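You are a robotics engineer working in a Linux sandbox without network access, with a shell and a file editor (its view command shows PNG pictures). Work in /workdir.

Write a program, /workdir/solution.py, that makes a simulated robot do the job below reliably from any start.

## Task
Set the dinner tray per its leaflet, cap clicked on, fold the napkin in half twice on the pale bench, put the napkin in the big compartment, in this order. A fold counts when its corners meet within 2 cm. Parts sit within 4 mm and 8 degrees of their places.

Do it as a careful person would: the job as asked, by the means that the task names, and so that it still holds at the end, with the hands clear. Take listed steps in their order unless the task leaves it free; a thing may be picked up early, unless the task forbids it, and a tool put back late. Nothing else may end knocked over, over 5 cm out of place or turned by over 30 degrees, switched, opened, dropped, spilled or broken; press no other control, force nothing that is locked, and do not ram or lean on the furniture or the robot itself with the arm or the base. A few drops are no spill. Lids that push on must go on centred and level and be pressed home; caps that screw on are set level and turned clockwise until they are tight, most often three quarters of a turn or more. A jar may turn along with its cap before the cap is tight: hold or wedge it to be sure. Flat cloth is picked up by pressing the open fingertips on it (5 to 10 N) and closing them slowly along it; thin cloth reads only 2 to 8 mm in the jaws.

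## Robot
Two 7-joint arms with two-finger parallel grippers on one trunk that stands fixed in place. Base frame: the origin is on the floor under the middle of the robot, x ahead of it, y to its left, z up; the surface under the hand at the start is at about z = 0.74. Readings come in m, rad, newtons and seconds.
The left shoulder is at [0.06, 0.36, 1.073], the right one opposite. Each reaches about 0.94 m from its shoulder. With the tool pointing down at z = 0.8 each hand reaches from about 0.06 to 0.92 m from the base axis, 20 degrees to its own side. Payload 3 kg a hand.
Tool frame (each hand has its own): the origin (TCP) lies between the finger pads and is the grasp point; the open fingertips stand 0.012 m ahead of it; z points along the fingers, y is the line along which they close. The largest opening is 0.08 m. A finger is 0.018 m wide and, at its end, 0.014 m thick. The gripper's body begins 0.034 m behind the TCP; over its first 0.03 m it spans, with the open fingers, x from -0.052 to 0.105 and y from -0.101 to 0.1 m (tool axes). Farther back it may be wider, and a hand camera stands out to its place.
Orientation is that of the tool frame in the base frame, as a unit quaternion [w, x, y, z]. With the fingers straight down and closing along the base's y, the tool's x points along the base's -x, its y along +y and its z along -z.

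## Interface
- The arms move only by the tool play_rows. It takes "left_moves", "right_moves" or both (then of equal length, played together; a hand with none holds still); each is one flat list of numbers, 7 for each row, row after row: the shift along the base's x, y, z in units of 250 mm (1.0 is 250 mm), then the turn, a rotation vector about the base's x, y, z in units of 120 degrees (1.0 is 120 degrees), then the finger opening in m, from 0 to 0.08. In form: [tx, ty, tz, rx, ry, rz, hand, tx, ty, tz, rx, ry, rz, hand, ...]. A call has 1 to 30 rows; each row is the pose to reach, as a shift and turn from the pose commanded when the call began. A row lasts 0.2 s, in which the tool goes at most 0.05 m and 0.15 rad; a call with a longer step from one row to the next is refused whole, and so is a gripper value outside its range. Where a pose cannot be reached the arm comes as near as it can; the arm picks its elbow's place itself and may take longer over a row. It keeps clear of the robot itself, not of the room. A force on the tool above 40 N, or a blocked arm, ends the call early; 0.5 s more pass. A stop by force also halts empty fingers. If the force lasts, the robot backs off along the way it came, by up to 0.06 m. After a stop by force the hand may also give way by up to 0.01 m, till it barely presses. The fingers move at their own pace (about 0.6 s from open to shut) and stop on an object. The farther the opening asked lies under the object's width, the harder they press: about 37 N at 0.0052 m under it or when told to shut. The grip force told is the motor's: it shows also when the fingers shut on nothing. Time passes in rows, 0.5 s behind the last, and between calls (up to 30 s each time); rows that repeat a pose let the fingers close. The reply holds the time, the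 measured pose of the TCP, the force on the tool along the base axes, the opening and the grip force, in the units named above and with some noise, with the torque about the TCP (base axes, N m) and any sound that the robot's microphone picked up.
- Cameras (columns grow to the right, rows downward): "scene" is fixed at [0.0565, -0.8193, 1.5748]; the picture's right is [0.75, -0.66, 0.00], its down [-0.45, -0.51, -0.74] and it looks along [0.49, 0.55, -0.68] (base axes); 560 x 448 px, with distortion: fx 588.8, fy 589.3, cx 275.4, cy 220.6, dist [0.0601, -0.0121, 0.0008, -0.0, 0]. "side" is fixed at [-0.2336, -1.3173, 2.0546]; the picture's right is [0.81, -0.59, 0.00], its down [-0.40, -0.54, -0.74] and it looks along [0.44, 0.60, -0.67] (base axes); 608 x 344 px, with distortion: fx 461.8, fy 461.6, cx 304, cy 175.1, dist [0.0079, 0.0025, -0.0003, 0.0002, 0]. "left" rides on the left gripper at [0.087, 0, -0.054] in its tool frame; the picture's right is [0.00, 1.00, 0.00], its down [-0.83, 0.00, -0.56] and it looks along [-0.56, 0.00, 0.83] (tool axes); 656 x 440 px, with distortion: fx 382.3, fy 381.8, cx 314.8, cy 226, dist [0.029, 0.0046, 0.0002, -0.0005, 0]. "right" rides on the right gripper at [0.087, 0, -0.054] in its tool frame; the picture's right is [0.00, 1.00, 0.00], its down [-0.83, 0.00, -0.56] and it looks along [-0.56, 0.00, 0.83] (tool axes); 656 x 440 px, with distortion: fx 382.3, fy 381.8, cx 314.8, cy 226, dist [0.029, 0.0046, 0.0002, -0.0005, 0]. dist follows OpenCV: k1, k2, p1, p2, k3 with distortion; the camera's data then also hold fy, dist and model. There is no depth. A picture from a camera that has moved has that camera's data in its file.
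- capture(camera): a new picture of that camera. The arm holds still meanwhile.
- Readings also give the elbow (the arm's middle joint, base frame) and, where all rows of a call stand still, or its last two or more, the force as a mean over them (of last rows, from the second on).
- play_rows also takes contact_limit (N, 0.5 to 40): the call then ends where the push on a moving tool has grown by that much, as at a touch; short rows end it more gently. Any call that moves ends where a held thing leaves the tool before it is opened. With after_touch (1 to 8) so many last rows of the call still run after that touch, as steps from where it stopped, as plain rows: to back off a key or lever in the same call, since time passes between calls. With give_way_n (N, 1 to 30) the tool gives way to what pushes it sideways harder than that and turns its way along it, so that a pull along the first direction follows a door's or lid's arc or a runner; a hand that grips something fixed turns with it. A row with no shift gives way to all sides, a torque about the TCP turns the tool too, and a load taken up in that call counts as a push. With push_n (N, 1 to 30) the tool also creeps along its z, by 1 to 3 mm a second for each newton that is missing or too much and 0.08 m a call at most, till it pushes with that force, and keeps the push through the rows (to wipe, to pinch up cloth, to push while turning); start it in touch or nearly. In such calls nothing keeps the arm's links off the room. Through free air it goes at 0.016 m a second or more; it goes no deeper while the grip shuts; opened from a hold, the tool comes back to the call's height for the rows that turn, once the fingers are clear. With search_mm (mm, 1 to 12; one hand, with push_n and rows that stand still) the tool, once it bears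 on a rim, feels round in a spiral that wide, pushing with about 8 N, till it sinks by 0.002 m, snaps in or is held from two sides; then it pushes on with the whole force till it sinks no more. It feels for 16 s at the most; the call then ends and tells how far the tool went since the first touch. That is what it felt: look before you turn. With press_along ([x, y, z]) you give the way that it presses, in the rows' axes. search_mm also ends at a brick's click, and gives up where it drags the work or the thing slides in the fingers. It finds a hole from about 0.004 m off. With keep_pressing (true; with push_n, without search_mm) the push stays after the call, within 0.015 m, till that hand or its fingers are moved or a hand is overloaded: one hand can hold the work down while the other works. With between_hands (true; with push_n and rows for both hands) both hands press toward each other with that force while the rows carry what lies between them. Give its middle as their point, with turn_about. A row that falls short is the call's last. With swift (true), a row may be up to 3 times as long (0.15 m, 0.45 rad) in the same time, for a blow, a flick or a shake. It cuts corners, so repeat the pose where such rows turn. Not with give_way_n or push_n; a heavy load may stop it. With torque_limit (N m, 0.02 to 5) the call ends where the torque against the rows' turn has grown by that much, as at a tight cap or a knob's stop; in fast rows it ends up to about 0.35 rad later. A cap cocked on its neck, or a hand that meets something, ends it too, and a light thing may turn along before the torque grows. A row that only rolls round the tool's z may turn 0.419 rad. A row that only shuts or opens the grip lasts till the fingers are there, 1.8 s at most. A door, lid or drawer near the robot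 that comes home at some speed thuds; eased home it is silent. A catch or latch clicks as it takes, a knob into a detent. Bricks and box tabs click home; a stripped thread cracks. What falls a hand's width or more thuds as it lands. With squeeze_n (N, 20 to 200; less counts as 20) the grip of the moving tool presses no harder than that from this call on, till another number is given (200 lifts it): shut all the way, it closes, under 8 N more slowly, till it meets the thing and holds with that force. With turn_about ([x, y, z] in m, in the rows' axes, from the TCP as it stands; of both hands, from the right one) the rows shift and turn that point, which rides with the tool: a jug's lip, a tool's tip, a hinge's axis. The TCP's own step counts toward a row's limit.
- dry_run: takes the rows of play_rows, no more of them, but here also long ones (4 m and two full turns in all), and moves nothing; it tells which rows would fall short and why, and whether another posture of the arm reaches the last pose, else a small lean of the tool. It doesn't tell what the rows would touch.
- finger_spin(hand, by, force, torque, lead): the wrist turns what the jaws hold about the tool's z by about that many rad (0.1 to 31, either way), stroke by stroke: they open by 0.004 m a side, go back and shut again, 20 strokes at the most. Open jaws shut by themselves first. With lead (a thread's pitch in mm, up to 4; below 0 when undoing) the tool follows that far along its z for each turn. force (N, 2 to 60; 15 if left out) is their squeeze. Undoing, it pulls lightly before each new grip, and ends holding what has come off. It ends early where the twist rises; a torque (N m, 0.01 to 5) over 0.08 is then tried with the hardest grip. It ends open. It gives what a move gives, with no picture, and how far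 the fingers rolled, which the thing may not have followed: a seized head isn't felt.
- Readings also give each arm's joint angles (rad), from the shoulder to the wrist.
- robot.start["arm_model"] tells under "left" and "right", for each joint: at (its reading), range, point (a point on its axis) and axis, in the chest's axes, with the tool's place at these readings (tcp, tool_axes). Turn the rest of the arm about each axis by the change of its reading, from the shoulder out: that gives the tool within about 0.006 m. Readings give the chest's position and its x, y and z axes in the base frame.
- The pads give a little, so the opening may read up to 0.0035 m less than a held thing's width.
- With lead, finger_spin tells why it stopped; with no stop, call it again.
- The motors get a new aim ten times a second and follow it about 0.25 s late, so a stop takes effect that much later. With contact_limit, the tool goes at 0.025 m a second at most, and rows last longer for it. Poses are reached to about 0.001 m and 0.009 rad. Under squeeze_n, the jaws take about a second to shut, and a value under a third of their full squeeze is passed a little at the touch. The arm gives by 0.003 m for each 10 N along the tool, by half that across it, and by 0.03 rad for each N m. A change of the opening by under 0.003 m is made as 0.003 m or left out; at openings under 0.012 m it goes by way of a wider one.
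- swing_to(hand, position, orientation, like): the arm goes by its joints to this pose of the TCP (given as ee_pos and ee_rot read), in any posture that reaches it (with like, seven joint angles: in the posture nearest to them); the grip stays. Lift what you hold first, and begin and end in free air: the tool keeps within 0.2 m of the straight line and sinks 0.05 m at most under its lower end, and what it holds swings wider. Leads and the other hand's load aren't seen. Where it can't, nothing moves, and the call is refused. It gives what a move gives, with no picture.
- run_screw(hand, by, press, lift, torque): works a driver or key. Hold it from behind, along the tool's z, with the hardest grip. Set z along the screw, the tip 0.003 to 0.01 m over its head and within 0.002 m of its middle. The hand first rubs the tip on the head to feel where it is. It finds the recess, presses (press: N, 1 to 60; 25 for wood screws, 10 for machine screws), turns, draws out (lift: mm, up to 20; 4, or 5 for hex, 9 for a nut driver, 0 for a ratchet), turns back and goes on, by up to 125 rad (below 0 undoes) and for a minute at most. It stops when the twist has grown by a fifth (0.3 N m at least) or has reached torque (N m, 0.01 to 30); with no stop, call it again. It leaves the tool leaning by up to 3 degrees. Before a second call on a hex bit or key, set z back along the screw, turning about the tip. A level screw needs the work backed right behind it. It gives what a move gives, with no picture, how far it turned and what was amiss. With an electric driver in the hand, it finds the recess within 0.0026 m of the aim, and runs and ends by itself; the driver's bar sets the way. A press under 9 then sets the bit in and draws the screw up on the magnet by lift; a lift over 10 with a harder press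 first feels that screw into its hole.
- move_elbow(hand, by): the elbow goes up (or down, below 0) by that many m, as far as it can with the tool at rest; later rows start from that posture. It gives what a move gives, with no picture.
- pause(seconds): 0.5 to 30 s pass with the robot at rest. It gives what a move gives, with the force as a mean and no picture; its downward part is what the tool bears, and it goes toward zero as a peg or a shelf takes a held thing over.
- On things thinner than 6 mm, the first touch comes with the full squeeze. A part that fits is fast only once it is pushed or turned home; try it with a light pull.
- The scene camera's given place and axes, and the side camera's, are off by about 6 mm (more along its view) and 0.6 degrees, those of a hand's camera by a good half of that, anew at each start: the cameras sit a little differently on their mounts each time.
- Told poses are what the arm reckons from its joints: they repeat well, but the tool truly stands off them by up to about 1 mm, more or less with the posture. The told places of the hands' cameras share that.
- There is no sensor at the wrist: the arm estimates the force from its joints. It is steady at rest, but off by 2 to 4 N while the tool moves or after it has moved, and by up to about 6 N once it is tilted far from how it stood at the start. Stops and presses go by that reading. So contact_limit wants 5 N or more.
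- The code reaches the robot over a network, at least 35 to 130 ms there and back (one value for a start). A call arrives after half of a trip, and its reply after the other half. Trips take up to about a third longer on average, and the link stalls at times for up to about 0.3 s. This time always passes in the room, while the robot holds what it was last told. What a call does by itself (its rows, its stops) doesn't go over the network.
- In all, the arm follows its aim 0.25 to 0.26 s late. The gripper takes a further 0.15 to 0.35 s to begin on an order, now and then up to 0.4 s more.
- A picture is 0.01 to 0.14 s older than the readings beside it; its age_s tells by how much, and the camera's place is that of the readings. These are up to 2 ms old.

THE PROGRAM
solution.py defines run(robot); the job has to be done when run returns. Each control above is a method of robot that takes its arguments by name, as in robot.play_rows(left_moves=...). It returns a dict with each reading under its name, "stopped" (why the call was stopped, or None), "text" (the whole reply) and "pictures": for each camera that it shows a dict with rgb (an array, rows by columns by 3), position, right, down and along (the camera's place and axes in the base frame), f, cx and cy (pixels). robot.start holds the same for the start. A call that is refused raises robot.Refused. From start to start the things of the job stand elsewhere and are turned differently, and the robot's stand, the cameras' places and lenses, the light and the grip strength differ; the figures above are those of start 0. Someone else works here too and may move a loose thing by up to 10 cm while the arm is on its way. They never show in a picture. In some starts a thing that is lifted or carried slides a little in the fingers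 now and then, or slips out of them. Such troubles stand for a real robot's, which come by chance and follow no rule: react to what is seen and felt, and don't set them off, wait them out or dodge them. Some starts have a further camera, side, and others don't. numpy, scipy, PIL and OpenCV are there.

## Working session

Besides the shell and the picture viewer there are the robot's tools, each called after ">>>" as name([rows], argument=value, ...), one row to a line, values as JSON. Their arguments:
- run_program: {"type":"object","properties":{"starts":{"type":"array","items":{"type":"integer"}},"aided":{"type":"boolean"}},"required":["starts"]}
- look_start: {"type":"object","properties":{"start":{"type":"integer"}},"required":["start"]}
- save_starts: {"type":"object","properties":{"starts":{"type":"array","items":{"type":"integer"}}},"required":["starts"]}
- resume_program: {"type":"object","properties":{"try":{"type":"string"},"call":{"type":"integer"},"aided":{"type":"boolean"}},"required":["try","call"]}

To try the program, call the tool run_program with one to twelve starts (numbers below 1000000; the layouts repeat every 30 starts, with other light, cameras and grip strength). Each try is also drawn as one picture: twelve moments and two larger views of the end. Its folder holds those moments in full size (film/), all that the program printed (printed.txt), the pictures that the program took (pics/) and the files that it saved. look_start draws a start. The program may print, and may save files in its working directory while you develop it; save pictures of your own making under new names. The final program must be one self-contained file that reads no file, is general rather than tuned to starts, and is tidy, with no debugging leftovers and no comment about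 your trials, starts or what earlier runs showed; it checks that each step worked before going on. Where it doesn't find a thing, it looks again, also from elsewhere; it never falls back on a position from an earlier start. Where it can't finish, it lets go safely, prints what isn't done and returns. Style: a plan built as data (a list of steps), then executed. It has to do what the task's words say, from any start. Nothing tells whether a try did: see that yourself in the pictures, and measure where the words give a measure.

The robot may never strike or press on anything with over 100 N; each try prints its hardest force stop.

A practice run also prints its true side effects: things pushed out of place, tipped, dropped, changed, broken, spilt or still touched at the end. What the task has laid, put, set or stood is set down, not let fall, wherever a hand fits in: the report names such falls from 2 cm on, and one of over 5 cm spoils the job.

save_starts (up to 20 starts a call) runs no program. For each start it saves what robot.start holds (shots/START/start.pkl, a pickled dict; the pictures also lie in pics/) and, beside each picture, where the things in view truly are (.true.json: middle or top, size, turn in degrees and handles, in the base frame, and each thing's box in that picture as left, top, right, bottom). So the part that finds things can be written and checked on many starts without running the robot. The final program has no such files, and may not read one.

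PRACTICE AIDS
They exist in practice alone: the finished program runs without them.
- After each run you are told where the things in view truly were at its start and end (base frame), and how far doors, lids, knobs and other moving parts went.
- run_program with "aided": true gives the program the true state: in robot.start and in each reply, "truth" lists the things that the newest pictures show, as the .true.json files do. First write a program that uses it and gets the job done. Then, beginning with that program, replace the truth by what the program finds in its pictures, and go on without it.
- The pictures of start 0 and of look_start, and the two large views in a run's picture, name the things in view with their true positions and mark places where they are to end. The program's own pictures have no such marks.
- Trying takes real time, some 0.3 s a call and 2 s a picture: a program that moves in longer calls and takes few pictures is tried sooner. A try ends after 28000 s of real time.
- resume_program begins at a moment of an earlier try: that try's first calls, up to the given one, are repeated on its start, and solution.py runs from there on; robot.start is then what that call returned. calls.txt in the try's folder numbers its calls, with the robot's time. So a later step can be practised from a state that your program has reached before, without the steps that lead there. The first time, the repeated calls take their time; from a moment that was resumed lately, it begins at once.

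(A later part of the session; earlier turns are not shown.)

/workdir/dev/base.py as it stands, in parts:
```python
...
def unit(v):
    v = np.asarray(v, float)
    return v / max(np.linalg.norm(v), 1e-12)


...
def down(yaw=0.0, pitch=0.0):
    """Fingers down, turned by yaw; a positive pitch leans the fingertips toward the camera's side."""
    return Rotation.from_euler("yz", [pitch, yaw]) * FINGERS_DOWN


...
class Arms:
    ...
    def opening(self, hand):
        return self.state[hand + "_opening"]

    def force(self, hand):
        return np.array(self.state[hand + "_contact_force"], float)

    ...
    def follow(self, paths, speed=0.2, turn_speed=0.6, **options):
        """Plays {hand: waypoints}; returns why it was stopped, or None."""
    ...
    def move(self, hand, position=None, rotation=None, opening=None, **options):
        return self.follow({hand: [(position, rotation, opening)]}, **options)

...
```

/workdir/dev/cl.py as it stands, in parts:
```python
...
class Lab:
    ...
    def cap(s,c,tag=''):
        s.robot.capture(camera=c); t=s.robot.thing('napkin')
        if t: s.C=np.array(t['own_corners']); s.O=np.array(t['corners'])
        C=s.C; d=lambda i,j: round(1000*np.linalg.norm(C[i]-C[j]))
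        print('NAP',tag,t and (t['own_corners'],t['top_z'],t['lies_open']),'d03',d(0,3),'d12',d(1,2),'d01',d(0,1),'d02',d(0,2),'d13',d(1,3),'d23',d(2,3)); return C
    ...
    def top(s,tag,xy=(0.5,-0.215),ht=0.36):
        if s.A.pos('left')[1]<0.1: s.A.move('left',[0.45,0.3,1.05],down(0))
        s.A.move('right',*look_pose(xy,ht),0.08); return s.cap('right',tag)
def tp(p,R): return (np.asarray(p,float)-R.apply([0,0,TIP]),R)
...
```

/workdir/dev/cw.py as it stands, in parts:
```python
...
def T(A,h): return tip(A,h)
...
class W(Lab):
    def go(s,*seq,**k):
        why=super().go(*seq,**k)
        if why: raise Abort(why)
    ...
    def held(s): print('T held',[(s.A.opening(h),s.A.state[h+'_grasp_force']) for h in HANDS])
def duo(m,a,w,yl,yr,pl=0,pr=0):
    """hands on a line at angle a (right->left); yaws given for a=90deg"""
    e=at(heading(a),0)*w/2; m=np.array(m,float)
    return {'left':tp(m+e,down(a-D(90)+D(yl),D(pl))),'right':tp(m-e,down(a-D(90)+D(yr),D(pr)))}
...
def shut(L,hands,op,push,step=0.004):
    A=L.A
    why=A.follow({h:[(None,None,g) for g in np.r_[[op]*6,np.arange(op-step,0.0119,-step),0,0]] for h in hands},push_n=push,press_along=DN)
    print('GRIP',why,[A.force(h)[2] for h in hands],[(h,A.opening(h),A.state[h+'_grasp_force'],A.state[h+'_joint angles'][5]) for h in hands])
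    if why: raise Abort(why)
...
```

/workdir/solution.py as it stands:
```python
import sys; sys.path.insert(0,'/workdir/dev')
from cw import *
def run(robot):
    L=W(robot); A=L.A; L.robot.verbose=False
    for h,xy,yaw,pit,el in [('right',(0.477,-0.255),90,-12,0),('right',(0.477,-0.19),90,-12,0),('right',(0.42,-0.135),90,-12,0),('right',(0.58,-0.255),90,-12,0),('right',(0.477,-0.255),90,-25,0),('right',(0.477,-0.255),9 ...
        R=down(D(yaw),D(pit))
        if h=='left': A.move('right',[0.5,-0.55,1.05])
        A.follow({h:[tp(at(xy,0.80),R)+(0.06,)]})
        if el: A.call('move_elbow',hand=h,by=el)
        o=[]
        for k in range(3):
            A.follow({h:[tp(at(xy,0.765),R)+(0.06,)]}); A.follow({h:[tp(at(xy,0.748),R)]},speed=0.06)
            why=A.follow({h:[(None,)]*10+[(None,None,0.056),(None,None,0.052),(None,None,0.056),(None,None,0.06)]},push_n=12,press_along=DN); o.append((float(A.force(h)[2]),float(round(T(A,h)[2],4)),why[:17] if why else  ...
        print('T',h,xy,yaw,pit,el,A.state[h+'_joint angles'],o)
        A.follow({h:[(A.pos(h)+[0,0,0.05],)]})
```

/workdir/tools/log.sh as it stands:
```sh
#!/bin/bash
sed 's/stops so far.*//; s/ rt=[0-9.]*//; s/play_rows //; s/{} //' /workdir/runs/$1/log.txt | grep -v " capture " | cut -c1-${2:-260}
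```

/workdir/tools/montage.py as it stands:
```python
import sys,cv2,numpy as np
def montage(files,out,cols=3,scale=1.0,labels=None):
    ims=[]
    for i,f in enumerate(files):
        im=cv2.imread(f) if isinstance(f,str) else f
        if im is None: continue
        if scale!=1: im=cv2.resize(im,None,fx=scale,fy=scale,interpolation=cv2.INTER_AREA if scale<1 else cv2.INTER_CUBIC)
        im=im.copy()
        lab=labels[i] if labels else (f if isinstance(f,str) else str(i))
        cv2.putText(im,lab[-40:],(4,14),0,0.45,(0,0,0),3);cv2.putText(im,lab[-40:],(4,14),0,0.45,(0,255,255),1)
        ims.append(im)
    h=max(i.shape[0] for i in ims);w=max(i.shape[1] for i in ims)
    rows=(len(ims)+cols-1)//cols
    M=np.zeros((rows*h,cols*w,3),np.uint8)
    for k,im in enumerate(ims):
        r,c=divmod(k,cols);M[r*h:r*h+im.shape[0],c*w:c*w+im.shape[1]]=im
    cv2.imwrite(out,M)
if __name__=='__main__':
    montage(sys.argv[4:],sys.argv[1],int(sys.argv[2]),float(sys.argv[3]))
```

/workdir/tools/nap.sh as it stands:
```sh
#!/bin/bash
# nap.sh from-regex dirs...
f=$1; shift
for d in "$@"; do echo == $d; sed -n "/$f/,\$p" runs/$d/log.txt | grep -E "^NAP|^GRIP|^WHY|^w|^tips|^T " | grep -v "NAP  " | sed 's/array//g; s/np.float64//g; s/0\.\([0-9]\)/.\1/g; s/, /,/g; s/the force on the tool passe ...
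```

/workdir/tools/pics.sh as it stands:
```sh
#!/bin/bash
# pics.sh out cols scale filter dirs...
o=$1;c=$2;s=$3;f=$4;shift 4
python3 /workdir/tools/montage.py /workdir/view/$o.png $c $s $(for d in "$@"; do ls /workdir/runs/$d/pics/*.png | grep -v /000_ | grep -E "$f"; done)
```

```bash
cd /workdir; for r in 019_start3 022_start3 024_start4; do echo == $r; cat runs/$r/solution.py | cut -c1-220; grep -E "^T |^GRIP|^WHY" runs/$r/log.txt | sed 's/np.float64//g' | cut -c1-240 | head -20; done
```

```text
== 019_start3
import sys; sys.path.insert(0,'/workdir/dev')
from cl import *
def run(robot):
    L=Lab(robot); A=L.A; L.robot.verbose=False
    rng=np.random.default_rng(1)
    L.go(pair([0.5,-0.21,0.85],D(90),0.27,0,0))
    trials=[(op,push,roll) for roll in (0,1,-1) for op,push in [(.04,7),(.04,15),(.055,7),(.055,15),(.03,15),(.03,25)]]+[(.04,7,0),(.04,15,0),(.03,15,0),(.055,7,0)]
    for op,push,roll in trials:
        x=rng.uniform(0.42,0.57)
        Rr=Rotation.from_euler('y',D(roll))
        sp={h:(at((x,y),0),Rr*down(D(yaw))) for h,y,yaw in [('left',-0.08,-90),('right',-0.345,90)]}
        A.follow({h:[tp(at(p,0.765),R)+(op,),tp(at(p,0.75),R)] for h,(p,R) in sp.items()})
        tilt=lambda h: round(math.degrees(A.rot(h).apply([0,1,0])[2]),2)
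        tq=lambda h: A.state[h+'_torque'][1]
        t0={h:(tilt(h),tq(h)) for h in sp}
        A.follow({h:[(None,)]*6 for h in sp},push_n=push)
        t1={h:(tilt(h),tq(h),A.force(h)[2]) for h in sp}
        A.follow({h:[(None,None,0)]*2 for h in sp},push_n=push)
        for h in sp: print('T',h,op,push,roll,'air',t0[h],'press',t1[h],'grip',A.opening(h),A.state[h+'_grasp_force'])
        A.follow({h:[(A.pos(h)+[0,0,0.004+push*0.0003],),(None,None,0.06),(A.pos(h)+[0,0,0.03],)] for h in sp})
    L.top('end')
T left 0.04 7 0 air (-0.08, 0.07) press (-0.08, 0.18, (2.8)) grip 0.0013 41.0
T right 0.04 7 0 air (-0.24, 0.22) press (-0.08, 0.25, (3.6)) grip 0.0028 4.3
T left 0.04 15 0 air (-0.4, 0.12) press (0.0, -0.08, (14.4)) grip 0.0024 8.0
T right 0.04 15 0 air (-0.24, -0.01) press (-0.16, 0.19, (15.5)) grip 0.0028 7.4
T left 0.055 7 0 air (0.0, 0.11) press (0.0, 0.11, (7.8)) grip 0.0025 41.2
T right 0.055 7 0 air (0.08, 0.07) press (0.16, 0.16, (3.2)) grip 0.0022 34.3
T left 0.055 15 0 air (-0.08, -0.09) press (0.08, 0.21, (14.9)) grip 0.002 31.6
T right 0.055 15 0 air (-0.08, 0.1) press (0.24, 0.28, (14.4)) grip 0.0029 5.7
T left 0.03 15 0 air (0.08, -0.16) press (0.16, 0.37, (15.6)) grip 0.0024 40.8
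T right 0.03 15 0 air (-0.08, 0.21) press (-0.16, -0.03, (7.1)) grip 0.002 4.0
T left 0.03 25 0 air (0.0, 0.01) press (0.08, 0.38, (23.8)) grip 0.0028 5.5
T right 0.03 25 0 air (-0.0, -0.12) press (-0.0, 0.14, (23.3)) grip 0.002 3.9
T left 0.04 7 1 air (-0.65, -0.03) press (-0.49, -0.11, (4.8)) grip 0.0026 41.3
T right 0.04 7 1 air (0.97, 0.07) press (0.65, -0.06, (5.4)) grip 0.0018 41.2
T left 0.04 15 1 air (-1.05, 0.02) press (-0.16, -0.15, (14.3)) grip 0.0023 10.5
T right 0.04 15 1 air (1.22, -0.19) press (0.24, -0.31, (15.3)) grip 0.0022 10.2
T left 0.055 7 1 air (-1.3, 0.19) press (-1.3, 0.01, (2.9)) grip 0.0019 41.0
T right 0.055 7 1 air (0.89, -0.05) press (0.24, -0.31, (6.2)) grip 0.002 39.7
T left 0.055 15 1 air (-0.97, 0.14) press (-0.08, -0.31, (13.3)) grip 0.0016 41.2
T right 0.055 15 1 air (1.05, -0.02) press (0.24, -0.25, (13.7)) grip 0.0248 0.1
== 022_start3
import sys; sys.path.insert(0,'/workdir/dev')
from cw import *
def run(robot):
    L=W(robot); A=L.A; side=0.012
    C=L.cap('right','s')
    for op,b in [(.03,.033),(.03,.025),(.03,.02),(.04,.025),(.04,.03),(.024,.027),(.02,.02),(.04,.043),(.03,.025),(.04,.03),(.03,.033),(.03,.028)]:
        l,r=3,2
        u=unit(C[l,:2]-C[r,:2]); n=np.array([u[1],-u[0]]); a0=math.atan2(u[1],u[0]); R=down(a0-D(180))
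        sp={'left':(C[l,:2]-side*u+(b-op/2)*n,R),'right':(C[r,:2]+side*u+(b-op/2)*n,R)}
        print('T trial',op,b)
        try: L.grab(sp,op,tries=1)
        except Abort: pass
        A.follow({h:[(A.pos(h)+[0.02,0,0.05],)] for h in HANDS},speed=0.1)
        C=L.cap('left'); print('T rel',((C[l]-T(A,'left'))*1000).round(),((C[r]-T(A,'right'))*1000).round(),A.opening('left'),A.opening('right'))
        mid=(T(A,'left')+T(A,'right'))/2; w=np.linalg.norm(T(A,'left')-T(A,'right'))
        L.go(duo([0.415,-0.215,0.765],D(90),w,-90,-90),duo([0.42,-0.215,0.75],D(90),w,-90,-90),speed=0.08)
        L.unpinch(HANDS,op+0.01)
        C=L.cap('right'); print('T after',((C[l]-T(A,'left'))*1000).round(),((C[r]-T(A,'right'))*1000).round())
T trial 0.03 0.033
GRIP None [[0, 0], [2, 4], [4, 14], [8, 2], [7, 10], [9, 2], [6, 27], [8, 9]] [(11.7), (2.2)] [('left', 0.0001, 0.0), ('right', 0.0, 31.7)]
T rel [-41.   9. -57.] [-37. -12. -56.] 0.0001 0.0
T after [-15.  11. -30.] [-10. -12. -29.]
T trial 0.03 0.025
GRIP None [[0, 0], [1, 1], [3, 2], [6, 5], [8, 5], [8, 8]] [(9.8), (6.7)] [('left', 0.0, 32.2), ('right', 0.0016, 41.6)]
T rel [-41. -16. -57.] [-9. -4. -6.] 0.0 0.0016
T after [-27. -17. -27.] [ 13. -19. -31.]
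T trial 0.03 0.02
GRIP None [[0, 0], [1, -15], [3, -30], [4, -30], [6, -30], [6, -29], [8, -29], [8, -29]] [(8.9), (1.0)] [('left', 0.0, 31.8), ('right', 0.0, 32.3)]
T rel [-33.   9. -58.] [-36.  -5. -73.] 0.0 0.0
T after [-34. -15. -29.] [ 30. -31. -30.]
T trial 0.04 0.025
GRIP None [[0, 0], [3, 2], [5, 4], [7, 7], [7, 6], [9, 6], [10, 3], [0, -1]] [(5.7), (4.6)] [('left', 0.0, 30.6), ('right', 0.0023, 5.4)]
T rel [-34. -10. -61.] [ -2. -13. -12.] 0.0 0.0023
T after [-39. -34. -30.] [-35. -13. -31.]
T trial 0.04 0.03
GRIP None [[0, 0], [0, 2], [1, 4], [5, 7], [6, 3], [3, 14], [0, 1], [4, 8]] [(8.4), (4.4)] [('left', 0.0017, 40.7), ('right', 0.0022, 6.2)]
T rel [-1. 13. -1.] [ -0. -12.  -1.] 0.0017 0.0022
T after [ 10.  25. -28.] [-25. -21. -29.]
== 024_start4
import sys; sys.path.insert(0,'/workdir/dev')
from cw import *
def run(robot):
    L=W(robot)
    try:
        C=L.cap('right','s')
        C=mid2(L,C)
        print('T fold2 at call',L.robot.n)
    except Abort as e: print('WHY abort',e)
WHY fell short
WHY abort fell short
```

```bash
cd /workdir; cat > dev/kin.py <<'EOF'
import numpy as np,pickle
from scipy.spatial.transform import Rotation as Ro
S=pickle.load(open('/workdir/shots/0/start.pkl','rb'))
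def fk(h,q,M=None):
    m=(M or S['arm_model'])[h]; P=np.array(m['point']); Ax=np.array(m['axis']); tcp=np.array(m['tcp']); R=np.array(m['tool_axes']).T
    P=P.copy(); Ax=Ax.copy()
    for i in range(7):
        r=Ro.from_rotvec(Ax[i]/np.linalg.norm(Ax[i])*(q[i]-m['at'][i])).as_matrix()
        P[i+1:]=(P[i+1:]-P[i])@r.T+P[i]; Ax[i+1:]=Ax[i+1:]@r.T; tcp=r@(tcp-P[i])+P[i]; R=r@R
    J=np.vstack([np.cross(Ax,tcp-P).T,Ax.T])
    return tcp+[0,0,1.073],R,J,P+[0,0,1.073]
if __name__=='__main__':
    np.set_printoptions(precision=2,suppress=True,linewidth=200)
    for h,q in [('right',[-0.581, 0.553, 0.583, 2.56, -0.614, 0.145, -1.028]),('right',[-0.38, 0.567, 0.546, 2.513, -0.607, 0.134, -0.876]),('right',[-0.14, 0.511, 0.457, 2.608, -0.607, 0.019, -0.705]),('right',[-0.562, 0.719, 0.623, 2.229, -0.569, 0.358, -1.098]),('right',[-0.892, 0.712, 0.791, 2.58, -0.452, 0.127, -1.328]),('right',[-1.121, 0.972, 1.009, 2.456, -1.389, 0.586, -0.55]),('left',[0.862, 1.065, 0.157, 1.246, -0.18, 0.836, -0.513]),('right',[0.035, 0.417, 0.234, 2.552, 0.7, 0.171, -2.014]),('right',[0.314, 0.508, -0.082, 2.347, 0.131, 0.293, -1.45])]:
        p,R,J,P=fk(h,q); E=np.linalg.pinv(J.T)
        print(p,'sv',np.linalg.svd(J)[1][-2:],'Fz per Nm',E[2],'|F|',np.linalg.norm(E[:3],axis=1))
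EOF
python3 dev/kin.py
```

```text
[ 0.48 -0.26  0.76] sv [0.23 0.11] Fz per Nm [-4.36 -2.4   4.85  1.33  2.02  2.23 -1.4 ] |F| [4.21 3.93 7.81]
[ 0.48 -0.19  0.76] sv [0.23 0.12] Fz per Nm [-3.95 -2.41  4.41  1.3   1.8   2.15 -1.28] |F| [4.38 3.74 7.21]
[ 0.42 -0.14  0.76] sv [0.23 0.1 ] Fz per Nm [-5.19 -2.6   5.45  1.34  1.22  2.55 -1.01] |F| [5.04 3.8  8.62]
[ 0.58 -0.26  0.76] sv [0.21 0.19] Fz per Nm [-2.   -2.19  2.44  1.09  1.44  1.56 -0.75] |F| [4.43 3.02 4.58]
[ 0.48 -0.26  0.76] sv [0.24 0.14] Fz per Nm [-3.62 -1.99  4.05  1.24  0.88  2.05  0.09] |F| [3.91 4.08 6.32]
[ 0.48 -0.26  0.76] sv [0.22 0.16] Fz per Nm [-2.17 -1.69  2.99  1.48  2.84  0.91 -1.41] |F| [4.33 3.75 5.44]
[ 0.48 -0.26  0.75] sv [0.42 0.11] Fz per Nm [-0.19 -2.16  0.2   1.25  0.13  0.92 -0.  ] |F| [5.24 7.44 2.68]
[ 0.48 -0.26  0.76] sv [0.22 0.13] Fz per Nm [ 1.4  -3.54 -1.54  1.26 -1.4   2.4   1.97] |F| [5.48 3.22 5.49]
[ 0.55 -0.26  0.76] sv [0.24 0.22] Fz per Nm [ 0.52 -2.81 -0.64  0.9  -0.47  1.92  0.37] |F| [4.09 2.91 3.67]
```

```bash
cd /workdir
cat >> dev/cw.py <<'EOF'
def strip_spots(L,C,side=0.013,along=0.0):
    O=L.O
    far=np.argsort(-C[:,0])[:2]; near=[i for i in range(4) if i not in far]
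    pl=C[:,:2].mean(0); e=unit(C[far,:2].mean(0)-C[near,:2].mean(0)); u=np.array([-e[1],e[0]]); a=math.atan2(u[1],u[0])
    width=(pl-O[np.argsort(O[:,1])[:2],:2].mean(0))@u
    pl=pl+along*e
    pr=pl-(width-side)*u; pl=pl-(side+0.003)*u
    return (pl+pr)/2,a,np.linalg.norm(pl-pr)
def pshut(L,poses,op,depth,step=0.004,floor=0.7435,reverse=False):
    """position-controlled press and shut in one call; poses: z -> {hand:(p,R)}"""
    A=L.A; lo=poses(floor-depth); mid=poses(floor+0.001)
    gs=np.r_[np.arange(op-step,0.0119,-step),0,0] if not reverse else np.r_[np.arange(0.014,op,step),op]
    why=A.follow({h:[mid[h],lo[h],lo[h],lo[h]]+[lo[h]+(g,) for g in gs] for h in lo},speed=0.05)
    print('GRIP',why and why[:30],[(h,float(A.force(h)[2]),A.opening(h),A.state[h+'_grasp_force'],float(round(T(A,h)[2],4))) for h in lo])
    return why
EOF
cat > solution.py <<'EOF'
import sys; sys.path.insert(0,'/workdir/dev')
from cw import *
def run(robot):
    L=W(robot); A=L.A; lean=-12
    C=L.cap('right','s'); first=True
    for op,depth,step in [(0.05,0.005,0.004),(0.05,0.005,0.008),(0.04,0.005,0.004),(0.06,0.005,0.004),(0.05,0.008,0.004),(0.05,0.003,0.004),(0.07,0.005,0.004)]:
        m,a,w=strip_spots(L,C); print('T ---',op,depth,step,m,w)
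        Q=lambda x,y,z,a=a,w=w: duo([x,y,z],a,w,-90,90,lean,lean)
        if first: L.go({h:v+(op,) for h,v in Q(*m,0.9,a,0.3).items()},Q(*m,0.82)); first=False
        L.go({h:v+(op,) for h,v in Q(*m,0.77).items()})
        C0=C.copy()
        why=pshut(L,lambda z:Q(*m,z),op,depth,step)
        L.go(Q(*m,0.752),speed=0.05); C=L.cap('left'); print('T in',((C-C0)[:,0]*1000).round()); L.held()
        pshut(L,lambda z:Q(*m,z),op,depth,0.008,reverse=True)
        L.go(Q(*m,0.79),speed=0.1); C=L.cap('left','after')
EOF
```

```text
(no output)
```

>>> resume_program(try="025_start4", call=75, aided=true)

```text
start 4: the program ran to its end; ended at 256 s after 51 calls; force stops 8, the hardest at 43 N; side effects: none; picture: runs/033_start4/film.png
truly, at the start (base frame, m): tea cup middle [0.45, 0.169, 0.78], turned -92.0 degrees; dipping dish middle [0.447, 0.087, 0.757], turned -92.0 degrees; vinegar flask middle [0.444, 0.012, 0.779], turned -92.0 degrees; tea cup lid middle [0.526, 0.127, 0.758], turned -92.0 degrees; walnut chopstick middle [0.358, 0.093, 0.759], turned -92.0 degrees; walnut chopstick middle [0.392, 0.091, 0.759], turned -92.0 degrees; flask cap middle [0.523, 0.037, 0.754], turned -92.0 degrees; napkin middle [0.672, 0.264, 0.757], its own corners [[0.613, 0.327, 0.741], [0.594, 0.187, 0.741], [0.751, 0.198, 0.741], [0.734, 0.344, 0.741]], 25% lying open; pale bench top [0.696, -0.25, 0.74], turned -90.0 degrees; big compartment top [0.576, -0.525, 0.745], turned -90.0 degrees; grey prep tray middle [0.45, 0.089, 0.748], turned -92.0 degrees; dinner tray leaflet middle [0.847, -0.306, 0.873], turned -97.0 degrees; dinner tray middle [0.521, -0.525, 0.748], turned -90.0 degrees; bamboo peg middle [0.509, 0.525, 0.791], turned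 -90.0 degrees; bamboo peg middle [0.465, 0.525, 0.791], turned -90.0 degrees; bamboo peg middle [0.553, 0.525, 0.791], turned -90.0 degrees
truly, at the end (base frame, m): tea cup middle [0.428, -0.45, 0.781], turned -92.0 degrees; dipping dish middle [0.428, -0.525, 0.758], turned -52.0 degrees; vinegar flask middle [0.429, -0.6, 0.78], turned -47.0 degrees; tea cup lid middle [0.428, -0.45, 0.825], turned -122.0 degrees; walnut chopstick middle [0.358, 0.093, 0.759], turned -92.0 degrees; walnut chopstick middle [0.392, 0.091, 0.759], turned -92.0 degrees; flask cap middle [0.523, 0.037, 0.754], turned -92.0 degrees; napkin middle [0.475, -0.199, 0.745], its own corners [[0.327, -0.125, 0.741], [0.329, -0.133, 0.741], [0.636, -0.15, 0.741], [0.592, -0.117, 0.741]], 46% lying open; pale bench top [0.696, -0.25, 0.74], turned -90.0 degrees; big compartment top [0.576, -0.525, 0.745], turned -90.0 degrees; grey prep tray middle [0.45, 0.089, 0.748], turned -92.0 degrees; dinner tray middle [0.521, -0.525, 0.748], turned -90.0 degrees; dinner tray leaflet middle [0.847, -0.306, 0.873], turned -97.0 degrees
```

```bash
cd /workdir; tools/nap.sh . 033_start4; tools/pics.sh out 4 0.5 left 033_start4
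```

```text
== 033_start4
NAP s [[.314,-.112,.741],[.321,-.12,.741],[.638,-.118,.741],[.633,-.112,.742]],.756,.51 d03 319 d12 317 d01 11 d02 324 d13 312 d23 8
T --- .05 .005 .004 [ .4767 -.1933] .1235228307698781
GRIP stopped in row 15 left hand: ['left',1.8,.0124,.2,.7445,'right',1.3,.0124,2.7,.7434]
T in [ 19.  10.  -4. -20.]
T held [.0016,43.0,.0039,4.3]
GRIP None ['left',9.2,.0499,.0,.7438,'right',15.4,.0499,.2,.7433]
NAP after [[.321,-.111,.741],[.32,-.123,.741],[.638,-.133,.741],[.613,-.114,.742]],.758,.49 d03 292 d12 318 d01 12 d02 318 d13 293 d23 31
T --- .05 .005 .008 [ .4714 -.1975] .12260901771644758
GRIP stopped in row 7 right hand: ['left',1.8,.0405,.3,.7445,'right',.2,.04,.0,.7438]
T in [ 1.  2. -4. -3.]
T held [.0,31.5,.0018,42.3]
GRIP stopped in row 5 right hand: ['left',1.0,.014,.0,.7445,'right',1.1,.014,.1,.7433]
NAP after [[.317,-.122,.741],[.318,-.133,.741],[.635,-.129,.741],[.611,-.111,.742]],.759,.48 d03 294 d12 317 d01 11 d02 318 d13 294 d23 30
T --- .04 .005 .004 [ .4722 -.2013] .1230908356569487
GRIP None ['left',9.4,.0023,6.1,.7439,'right',1.6,.0021,42.8,.7428]
T in [  4.   4.  -9. -18.]
T held [.0023,6.1,.0021,43.6]
GRIP None ['left',9.4,.04,.0,.744,'right',9.9,.0382,.0,.7426]
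NAP after [[.314,-.135,.741],[.315,-.144,.741],[.633,-.136,.741],[.61,-.115,.742]],.763,.47 d03 297 d12 318 d01 9 d02 319 d13 296 d23 31
T --- .06 .005 .004 [ .4715 -.2102] .12361663611736005
GRIP stopped in row 10 right hand ['left',2.3,.0416,.4,.7445,'right',-1.6,.0421,.2,.7421]
T in [  6.   5.  -9. -27.]
T held [.0016,43.4,.0016,43.2]
GRIP stopped in row 5 left hand:  ['left',3.4,.0138,.1,.7441,'right',-.3,.0136,.0,.7444]
NAP after [[.313,-.133,.743],[.318,-.14,.741],[.628,-.136,.741],[.591,-.108,.741]],.768,.46 d03 279 d12 310 d01 9 d02 315 d13 275 d23 46
T --- .05 .008 .004 [ .4664 -.2077] .12507378096347205
GRIP stopped in row 5 right hand: ['left',1.4,.0504,.2,.7442,'right',-1.9,.0499,.1,.7423]
T in [ -4.  -2.  -2. -14.]
T held [.0016,43.3,.0018,43.2]
GRIP stopped in row 5 right hand: ['left',1.8,.0138,.0,.7506,'right',1.2,.0108,.1,.7423]
NAP after [[.312,-.144,.741],[.316,-.148,.741],[.628,-.138,.741],[.583,-.107,.741]],.77,.47 d03 274 d12 312 d01 6 d02 316 d13 270 d23 55
T --- .05 .003 .004 [ .4661 -.2124] .1248670142801971
GRIP stopped in row 10 right hand ['left',2.0,.0343,.1,.7445,'right',.1,.0336,.2,.7421]
T in [20. 16. -8. -6.]
T held [.0028,43.0,.0018,42.9]
GRIP stopped in row 6 right hand: ['left',1.2,.0219,.1,.7444,'right',-.4,.0221,1.1,.7423]
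NAP after [[.33,-.13,.741],[.33,-.138,.741],[.624,-.135,.741],[.583,-.108,.742]],.77,.44 d03 254 d12 294 d01 8 d02 294 d13 255 d23 49
T --- .07 .005 .004 [ .4704 -.2067] .1259908596434117
GRIP None ['left',9.4,.0057,9.7,.7441,'right',13.0,.0044,14.2,.7431]
T in [ 28.  30. -23. -26.]
T held [.0046,3.8,.0041,13.3]
GRIP None ['left',11.2,.0697,.1,.744,'right',1.2,.0699,.0,.7428]
NAP after [[.327,-.125,.741],[.329,-.133,.741],[.636,-.15,.741],[.592,-.117,.741]],.768,.46 d03 265 d12 307 d01 8 d02 310 d13 263 d23 55
```

View /workdir/view/out.png

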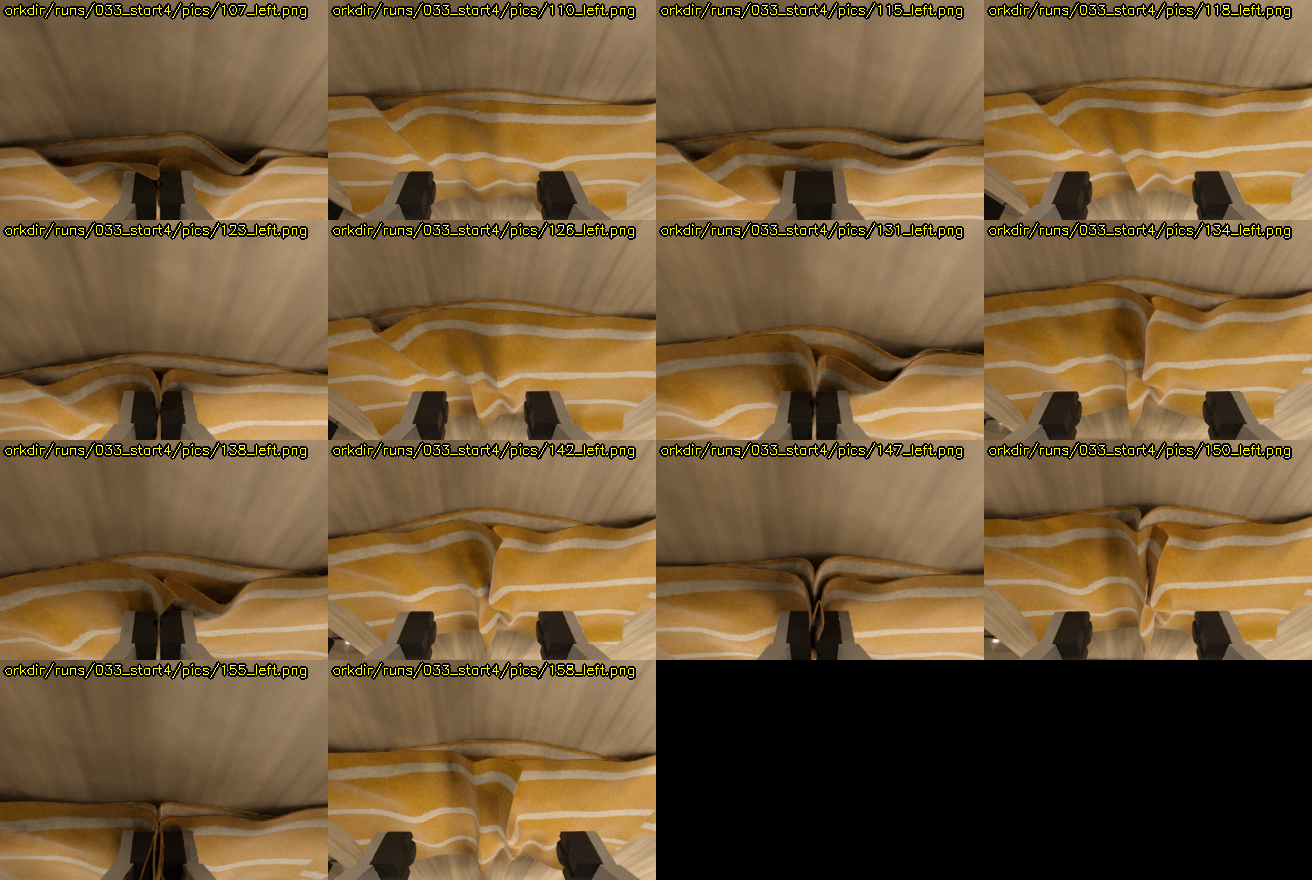

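```bash
cd /workdir; for d in runs/01[1-9]* runs/02* runs/033*; do n=$(grep -c "passed its limit" $d/log.txt 2>/dev/null); [ "$n" != 0 ] && echo $d $n; done; grep "passed its limit" runs/01[1-9]*/log.txt runs/02[0-4]*/log.txt | grep "#" | sed 's/ rt=[0-9.]*//; s/play_rows //; s/stops so far[^/]*//' | cut -c1-290; grep "#" runs/033_start4/log.txt | grep -v capture | sed 's/ rt=[0-9.]*//; s/play_rows //; s/stops so far[^/]*//' | grep stopped | cut -c1-420 | head -4
```

```text
runs/014_start3 1
runs/018_start0 6
runs/018_start4 3
runs/020_start3 2
runs/021_start0 1
runs/021_start1 2
runs/021_start3 1
runs/021_start4 2
runs/022_start3 22
runs/023_start0 3
runs/026_start4 2
runs/027_start4 2
runs/028_start4 2
runs/033_start4 8
runs/014_start3/log.txt:  #17 {'push_n': 7} t=39.8 | l[11] [0.5629, 0.2641, 0.7637] F[-1.0, -0.1, -1.1] o=0.0191 g=0.0 | r[11] [0.6637, 0.0212, 0.7537] F[1.2, 1.5, -0.2] o=0.0188 g=0.1 || / stopped in row 7 (left hand): the force on the tool passed its limit at 40 N (the readings are from 
runs/018_start0/log.txt:  #41 {} t=82.8 | l[30] [0.467, -0.1438, 0.9139] F[-4.7, -4.0, -1.8] o=0.0033 g=9.8 | r[30] [0.4014, -0.1707, 0.9208] F[-2.6, -1.4, -1.0] o=0.0099 g=0.0 || / stopped in row 11 (right hand): the force on the tool passed its limit at 43 N (the readings are from after 
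runs/018_start0/log.txt:  #42 {} t=84.8 | l[13] [0.5407, -0.1643, 0.8827] F[-1.2, -2.1, -2.9] o=0.0033 g=9.2 | r[13] [0.499, -0.2235, 0.8911] F[-1.2, -1.3, -1.0] o=0.0 g=0.0 || / stopped in row 8 (left hand): the force on the tool passed its limit at 40 N (the readings are from after the s
runs/018_start0/log.txt:  #45 {} t=87.6 | l[10] [0.5104, -0.0764, 0.7721] F[-1.4, -2.5, -2.6] o=0.0033 g=9.1 | r[10] [0.4878, -0.1459, 0.7798] F[-0.4, 0.2, -0.7] o=0.0 g=0.0 || / stopped in row 10 (left hand): the force on the tool passed its limit at 43 N (the readings are from after the 
runs/018_start4/log.txt:  #40 {} t=78.2 | l[27] [0.5032, -0.1416, 0.8504] F[1.2, 0.5, 1.2] o=0.0039 g=42.8 | r[27] [0.564, -0.1784, 0.851] F[-0.3, -1.0, 1.1] o=0.0 g=33.0 || / stopped in row 6 (right hand): the force on the tool passed its limit at 42 N (the readings are from after the sto
runs/018_start4/log.txt:  #47 {} t=87.2 | l[8] [0.3684, -0.268, 0.763] F[1.2, 2.1, -0.6] o=0.0697 g=0.0 | r[8] [0.3723, -0.3407, 0.761] F[1.3, 2.2, -0.9] o=0.0704 g=0.2 || / stopped in row 2 (right hand): the force on the tool passed its limit at 40 N (the readings are from after the stop)
runs/020_start3/log.txt:  #34 {'push_n': 12, 'press_along': [0, 0, -1]} t=70.1 | l[2] [0.428, -0.0769, 0.7537] F[-1.7, -2.1, 2.8] o=0.0128 g=2.7 | r[2] [0.4395, -0.3673, 0.7536] F[-0.5, 1.9, 23.8] o=0.013 g=2.7 || / stopped in row 1 (right hand): the force on the tool passed its limit at 4
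runs/021_start0/log.txt:  #70 {} t=146.8 | l[5] [0.4582, -0.0672, 0.7534] F[-0.7, -1.1, -0.6] o=0.0399 g=0.1 | r[5] [0.4348, -0.3576, 0.7542] F[-1.4, -1.5, 1.3] o=0.0399 g=0.0 || / stopped in row 5 (right hand): the force on the tool passed its limit at 40 N (the readings are from after th
runs/021_start1/log.txt:  #70 {} t=155.2 | l[5] [0.4724, -0.1008, 0.7539] F[0.3, 1.2, 2.1] o=0.04 g=0.1 | r[5] [0.4999, -0.386, 0.754] F[0.1, -0.8, -1.6] o=0.04 g=0.0 || / stopped in row 5 (right hand): the force on the tool passed its limit at 40 N (the readings are from after the stop); 
runs/021_start1/log.txt:  #74 {} t=164.6 | l[5] [0.4714, -0.1002, 0.7537] F[-0.3, 0.5, 4.7] o=0.04 g=0.2 | r[5] [0.5015, -0.3855, 0.7538] F[0.6, -0.2, 2.0] o=0.04 g=0.1 || / stopped in row 5 (right hand): the force on the tool passed its limit at 40 N (the readings are from after the stop)
runs/021_start3/log.txt:  #70 {} t=150.6 | l[5] [0.429, -0.0687, 0.7537] F[-1.2, 0.2, 2.3] o=0.0403 g=0.5 | r[5] [0.4356, -0.3598, 0.7536] F[-1.5, 1.7, 2.3] o=0.0398 g=0.0 || / stopped in row 4 (right hand): the force on the tool passed its limit at 40 N (the readings are from after the st
runs/021_start4/log.txt:  #70 {} t=160.7 | l[5] [0.4563, -0.0702, 0.7538] F[-0.1, 0.0, 1.1] o=0.0343 g=0.0 | r[5] [0.4481, -0.3643, 0.754] F[0.8, -0.5, -0.8] o=0.0338 g=0.2 || / stopped in row 4 (right hand): the force on the tool passed its limit at 40 N (the readings are from after the s
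runs/021_start4/log.txt:  #74 {} t=167.2 | l[5] [0.457, -0.0714, 0.7538] F[-0.1, 0.0, 1.2] o=0.034 g=0.0 | r[5] [0.449, -0.3654, 0.754] F[-1.1, -1.4, 0.1] o=0.034 g=0.2 || / stopped in row 5 (right hand): the force on the tool passed its limit at 40 N (the readings are from after the stop)
runs/022_start3/log.txt:  #46 {} t=197.8 | l[2] [0.3991, -0.0968, 0.7539] F[-1.5, 0.2, 1.3] o=0.03 g=0.0 | r[2] [0.4418, -0.374, 0.7712] F[-1.3, 8.9, 16.0] o=0.0296 g=0.2 || / stopped in row 2 (right hand): the force on the tool passed its limit at 44 N (the readings are from after the sto
runs/022_start3/log.txt:  #63 {} t=216.3 | l[2] [0.4202, -0.0735, 0.7524] F[-2.4, -1.1, 3.3] o=0.0211 g=0.1 | r[2] [0.42, -0.3549, 0.7542] F[-0.1, 1.0, 2.2] o=0.04 g=0.1 || / stopped in row 1 (left hand): the force on the tool passed its limit at 40 N (the readings are from after the stop)
runs/022_start3/log.txt:  #74 {} t=227.2 | r[2] [0.453, -0.3727, 0.7547] F[2.4, 1.3, -0.5] o=0.04 g=0.0 || / stopped in row 2 (right hand): the force on the tool passed its limit at 40 N (the readings are from after the stop); the commanded pose is now the measured one
runs/022_start3/log.txt:  #86 {} t=244.4 | l[2] [0.4208, -0.0746, 0.7522] F[-0.5, -0.3, 0.3] o=0.0204 g=0.1 | r[2] [0.419, -0.3545, 0.7545] F[1.6, 3.2, 0.6] o=0.0498 g=0.1 || / stopped in row 1 (left hand): the force on the tool passed its limit at 40 N (the readings are from after the sto
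runs/022_start3/log.txt:  #92 {} t=251.1 | l[2] [0.3906, -0.1218, 0.7538] F[-1.3, -0.7, 2.1] o=0.0395 g=0.1 | r[2] [0.395, -0.3559, 0.7536] F[0.2, 1.9, 4.7] o=0.0398 g=0.0 || / stopped in row 2 (right hand): the force on the tool passed its limit at 40 N (the readings are from after the st
runs/022_start3/log.txt:  #96 {} t=255.0 | l[2] [0.3917, -0.1226, 0.7538] F[-1.8, 0.1, 1.3] o=0.0395 g=0.0 || / stopped in row 2 (right hand): the force on the tool passed its limit at 40 N (the readings are from after the stop); the commanded pose is now the measured one
runs/022_start3/log.txt:  #120 {'squeeze_n': 40} t=286.7 | l[2] [0.4437, -0.0884, 0.7534] F[-2.0, -0.3, 2.1] o=0.0025 g=3.5 | r[2] [0.4117, -0.342, 0.7541] F[0.6, 0.9, 0.5] o=0.002 g=40.6 || / stopped in row 1 (right hand): the force on the tool passed its limit at 40 N (the readings are f
runs/022_start3/log.txt:  #138 {} t=305.1 | l[2] [0.4041, -0.0807, 0.7536] F[-1.7, -0.6, 2.2] o=0.02 g=0.0 || / stopped in row 2 (right hand): the force on the tool passed its limit at 40 N (the readings are from after the stop); the commanded pose is now the measured one
runs/022_start3/log.txt:  #139 {} t=307.4 | l[2] [0.4043, -0.0809, 0.7537] F[-0.9, -0.6, 2.3] o=0.02 g=0.0 | r[2] [0.4038, -0.3469, 0.7536] F[-0.8, 1.3, 1.2] o=0.02 g=0.0 || / stopped in row 2 (right hand): the force on the tool passed its limit at 40 N (the readings are from after the sto
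runs/022_start3/log.txt:  #160 {} t=334.3 | l[2] [0.4018, -0.084, 0.7535] F[-1.3, 0.0, 1.8] o=0.04 g=0.1 | r[2] [0.4218, -0.3493, 0.7538] F[0.4, 1.8, 1.0] o=0.0398 g=0.1 || / stopped in row 2 (right hand): the force on the tool passed its limit at 40 N (the readings are from after the stop
runs/022_start3/log.txt:  #163 {'squeeze_n': 40} t=337.3 | l[2] [0.4027, -0.0851, 0.7536] F[-1.4, 1.0, 2.4] o=0.03 g=0.0 | r[2] [0.422, -0.3492, 0.7541] F[1.4, 2.4, -0.6] o=0.0298 g=0.0 || / stopped in row 1 (right hand): the force on the tool passed its limit at 40 N (the readings are fro
runs/022_start3/log.txt:  #182 {} t=357.5 | r[2] [0.3936, -0.3481, 0.7537] F[0.4, 3.6, 5.9] o=0.0296 g=0.1 || / stopped in row 2 (right hand): the force on the tool passed its limit at 40 N (the readings are from after the stop); the commanded pose is now the measured one
runs/022_start3/log.txt:  #185 {} t=361.7 | r[2] [0.394, -0.3481, 0.7537] F[0.2, -0.2, 4.6] o=0.0298 g=0.4 || / stopped in row 2 (right hand): the force on the tool passed its limit at 40 N (the readings are from after the stop); the commanded pose is now the measured one
runs/022_start3/log.txt:  #196 {} t=378.2 | l[2] [0.4197, -0.0765, 0.7549] F[-1.6, -0.8, 1.8] o=0.0016 g=41.4 | r[2] [0.4202, -0.3532, 0.7537] F[1.1, 1.4, 1.6] o=0.0018 g=9.8 || / stopped in row 2 (right hand): the force on the tool passed its limit at 40 N (the readings are from after the
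runs/022_start3/log.txt:  #213 {'squeeze_n': 40} t=397.6 | l[2] [0.41, -0.0773, 0.7537] F[-2.1, 0.5, 0.7] o=0.0022 g=41.2 | r[2] [0.4065, -0.3533, 0.7525] F[0.4, 3.3, 1.5] o=0.0097 g=0.5 || / stopped in row 1 (right hand): the force on the tool passed its limit at 40 N (the readings are fr
runs/022_start3/log.txt:  #223 {} t=407.7 | l[2] [0.4191, -0.078, 0.7534] F[-1.6, 0.2, 0.9] o=0.0494 g=0.1 | r[2] [0.4197, -0.3533, 0.7525] F[1.0, 1.3, 1.5] o=0.0504 g=0.0 || / stopped in row 1 (right hand): the force on the tool passed its limit at 40 N (the readings are from after the st
runs/022_start3/log.txt:  #231 {} t=417.4 | l[2] [0.4201, -0.0695, 0.7539] F[-2.1, 0.5, 0.7] o=0.0296 g=0.2 | r[2] [0.4171, -0.3477, 0.7537] F[0.6, 2.4, 1.9] o=0.0304 g=0.1 || / stopped in row 2 (right hand): the force on the tool passed its limit at 40 N (the readings are from after the s
runs/022_start3/log.txt:  #234 {} t=420.8 | l[2] [0.4213, -0.0708, 0.7536] F[-1.7, 0.1, 2.4] o=0.0296 g=0.1 || / stopped in row 2 (right hand): the force on the tool passed its limit at 40 N (the readings are from after the stop); the commanded pose is now the measured one
runs/022_start3/log.txt:  #260 {} t=447.8 | r[2] [0.4048, -0.3515, 0.7536] F[0.0, 0.8, 6.6] o=0.0304 g=0.1 || / stopped in row 2 (right hand): the force on the tool passed its limit at 40 N (the readings are from after the stop); the commanded pose is now the measured one
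runs/023_start0/log.txt:  #99 {} t=208.2 | l[10] [0.4051, -0.2229, 0.7691] F[-1.5, -1.5, -2.1] o=0.0096 g=31.4 | r[10] [0.4105, -0.347, 0.7759] F[-0.2, -0.8, 1.1] o=0.0036 g=9.4 || the left wrist leant on something, up to 29 N / / stopped in row 10 (right hand): the force on the tool passe
  #4 {} t=167.9 | l[17] [0.4779, -0.1302, 0.7562] F[0.9, 0.4, 1.8] o=0.0124 g=0.2 | r[17] [0.4788, -0.2574, 0.7552] F[0.1, -0.6, 1.3] o=0.0124 g=2.7 || stopped in row 15 (left hand): the held thing left the tool; the commanded pose is now the measured one
  #11 {} t=177.2 | l[12] [0.4745, -0.1339, 0.7562] F[0.4, 0.4, 1.8] o=0.0405 g=0.3 | r[12] [0.471, -0.2615, 0.7556] F[1.4, 0.9, 0.2] o=0.04 g=0.0 || / stopped in row 7 (right hand): the force on the tool passed its limit at 40 N (the readings are from after the stop); the commanded pose is now the measured one
  #14 {} t=180.9 | l[10] [0.4738, -0.1348, 0.7562] F[0.5, 2.0, 1.0] o=0.014 g=0.0 | r[10] [0.4724, -0.2628, 0.755] F[-0.7, -0.5, 1.1] o=0.014 g=0.1 || / stopped in row 5 (right hand): the force on the tool passed its limit at 43 N (the readings are from after the stop); the commanded pose is now the measured one
  #25 {} t=206.9 | l[20] [0.4698, -0.1473, 0.7562] F[0.3, 1.2, 2.3] o=0.0416 g=0.4 | r[20] [0.4755, -0.2745, 0.7539] F[1.3, 0.1, -1.6] o=0.0421 g=0.2 || / stopped in row 10 (right hand): the force on the tool passed its limit at 40 N (the readings are from after the stop); the commanded pose is now the measured one
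```

```bash
cd /workdir
python3 - <<'EOF'
import json,glob,numpy as np
rows=[]
for s in range(30):
    T={}
    for f in glob.glob(f'shots/{s}/pics/*.true.json'):
        d=json.load(open(f)); d=d if isinstance(d,list) else d.get('things',d)
        for t in d: T[t['name']]=t
    l=T.get('dinner tray leaflet'); p=T.get('grey prep tray')
    if not l: print(s,'none'); continue
    c=np.array(l['centre'][:2]); a=np.radians(l['turn']+90) if 'turn' in l else np.radians([v for k,v in l.items() if 'turn' in k or 'yaw' in k][0]+90)
    n=np.array([np.cos(a),np.sin(a)]); u=np.array([-n[1],n[0]]); f=c-0.0965*n
    A=f+0.21*u;B=f-0.21*u
    rows.append((round(min(np.interp([-0.07,-0.22,-0.37],[B[1],A[1]],[B[0],A[0]])),3),s,A.round(3),B.round(3),p and p['centre'][:2]))
for r in sorted(rows,key=lambda r:r[0]): print(*r)
EOF
```

```text
0 none
6 none
10 none
11 none
16 none
19 none
20 none
29 none
0.65 12 [0.648 0.079] [ 0.655 -0.341] [0.441, 0.097]
0.66 2 [0.643 0.053] [ 0.702 -0.363] [0.445, 0.102]
0.663 17 [0.685 0.045] [ 0.663 -0.375] [0.435, 0.087]
0.71 18 [ 0.71  -0.079] [ 0.717 -0.499] [0.445, 0.089]
0.714 13 [0.798 0.028] [ 0.711 -0.382] [0.448, 0.109]
0.714 21 [ 0.714 -0.068] [ 0.721 -0.488] [0.45, 0.1]
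0.719 25 [0.795 0.023] [ 0.715 -0.39 ] [0.458, 0.1]
0.719 28 [ 0.719 -0.107] [ 0.734 -0.527] None
0.72 3 [ 0.748 -0.042] [ 0.712 -0.461] [0.437, 0.113]
0.722 14 [ 0.735 -0.138] [ 0.713 -0.558] [0.456, 0.093]
0.724 15 [ 0.721 -0.001] [ 0.743 -0.421] [0.445, 0.096]
0.73 7 [ 0.728 -0.054] [ 0.772 -0.472] [0.454, 0.089]
0.731 26 [ 0.75  -0.149] [ 0.714 -0.568] None
0.732 8 [0.798 0.008] [ 0.725 -0.406] [0.45, 0.107]
0.734 5 [ 0.818 -0.054] [ 0.709 -0.46 ] [0.447, 0.089]
0.74 23 [0.82  0.005] [ 0.733 -0.405] [0.443, 0.102]
0.742 4 [ 0.777 -0.086] [ 0.726 -0.503] [0.45, 0.089]
0.743 24 [ 0.742 -0.062] [ 0.793 -0.479] None
0.755 9 [ 0.752 -0.044] [ 0.796 -0.462] None
0.756 22 [ 0.756 -0.124] [ 0.815 -0.54 ] [0.438, 0.105]
0.768 27 [ 0.767 -0.035] [ 0.789 -0.455] [0.433, 0.106]
0.78 1 [ 0.787 -0.159] [ 0.772 -0.579] [0.444, 0.099]
```

```bash
cd /workdir; cat >> dev/cw.py <<'EOF'
def lay2(L,Q,p0,d,half,op,tag,drag=0.03,release=True):
    A=L.A; h=half-op/2; S=lambda t,z: Q(*(np.array(p0)+t*np.array(d)),z)
    L.go(S(0,0.74+h+0.03),speed=0.1); L.held(); L.cap('scene','hang'+tag)
    L.go(S(0.005,0.74+h+0.005),S(h+drag-0.015,0.765),S(h+drag,0.75),speed=0.08)
    L.cap('right','down'+tag)
    if release: L.go({h:(None,None,0.025) for h in HANDS},S(h+drag+op/2,0.755),S(h+drag+op/2,0.85),speed=0.08)
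def foldC1(L,C,op=0.05,side=0.014,push=12,x0=0.385):
    A=L.A
    far=np.argsort(-C[:,0])[:2]; near=[3-i for i in far]
    pf=C[far,:2].mean(0); pn=C[near,:2].mean(0); e=unit(pf-pn); a=math.atan2(-e[1],-e[0])%(2*math.pi)
    pf=pf-side*e; pn=pn+(side+0.004)*e; m=(pf+pn)/2; w=np.linalg.norm(pf-pn); print('w1',w,pn,pf)
    Q=lambda x,y,z,a=D(180),w=w: duo([x,y,z],a,w,-90,-90)
    L.go({'left':tp([0.42,0.05,0.92],down(0))+(op,),'right':tp([0.58,-0.3,0.92],down(0))+(op,)},Q(*m,0.82,a),Q(*m,0.765,a))
    L.go(Q(*m,0.746,a),speed=0.06); shut(L,HANDS,op,push,0.008)
    w2=min(w+0.006,0.292)
    L.go(Q(*m,0.80,a),Q(*m,0.915,a,w2),speed=0.1)
    L.go(*[Q(m[0]+(x0-m[0])*t,-0.215,0.915,a+(D(90)-a)*t,w2) for t in (0.25,0.5,0.75,1)],speed=0.12)
    lay2(L,lambda x,y,z:Q(x,y,z,D(90),w2),(x0,-0.215),(1,0),0.16,op,'1')
    return L.top('fold1',(0.49,-0.215),0.36)
def foldC2(L,C,op=0.07,side=0.013,push=12,step=0.004,lean=-12,y0=-0.10,dx=0.0,release=True):
    A=L.A; O=L.O
    lf=np.argsort(-C[:,1])[:2]; rt=[i for i in range(4) if i not in lf]
    pl=C[:,:2].mean(0); e=unit(C[rt,:2].mean(0)-C[lf,:2].mean(0)); u=np.array([e[1],-e[0]]); a=math.atan2(u[1],u[0])%(2*math.pi)
    width=(pl-O[np.argsort(-O[:,0])[:2],:2].mean(0))@u
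    pr=pl-(width-side)*u; pl=pl-(side+0.003)*u; m=(pl+pr)/2; w=np.linalg.norm(pl-pr); print('w2',w,pl,pr,a)
    Q=lambda x,y,z,a=D(180),w=w: duo([x,y,z],a,w,-90,90,lean,lean)
    L.go({'right':tp([0.55,-0.3,0.93],down(D(90)))+(op,),'left':tp([0.42,0.1,0.95],down(0))+(op,)},Q(*m,0.9,a,0.22))
    L.go(Q(*m,0.82,a),Q(*m,0.765,a))
    L.go(Q(*m,0.748,a),speed=0.06); shut(L,HANDS,op,push,step)
    L.cap('left','pinched2'); L.cap('right')
    L.go(Q(*m,0.80,a),Q(m[0],m[1]+0.04,0.895,a),speed=0.1)
    lay2(L,Q,(m[0]+dx,y0),(0,-1),0.16,op,'2',release=release)
    if release:
        L.go({'left':tp([0.4,0.1,1.0],down(0))})
        A.move('right',[0.55,-0.3,0.95],down(D(90)))
        return L.top('fold2',(0.49,-0.2),0.3)
EOF
cat > solution.py <<'EOF'
import sys; sys.path.insert(0,'/workdir/dev')
from cw import *
def run(robot):
    L=W(robot)
    try:
        C=L.cap('right','s')
        C=foldC1(L,C); print('T fold1 at call',L.robot.n)
        C=foldC2(L,C); print('T fold2 at call',L.robot.n)
    except Abort as e: print('WHY abort',e)
EOF
```

```text
(no output)
```

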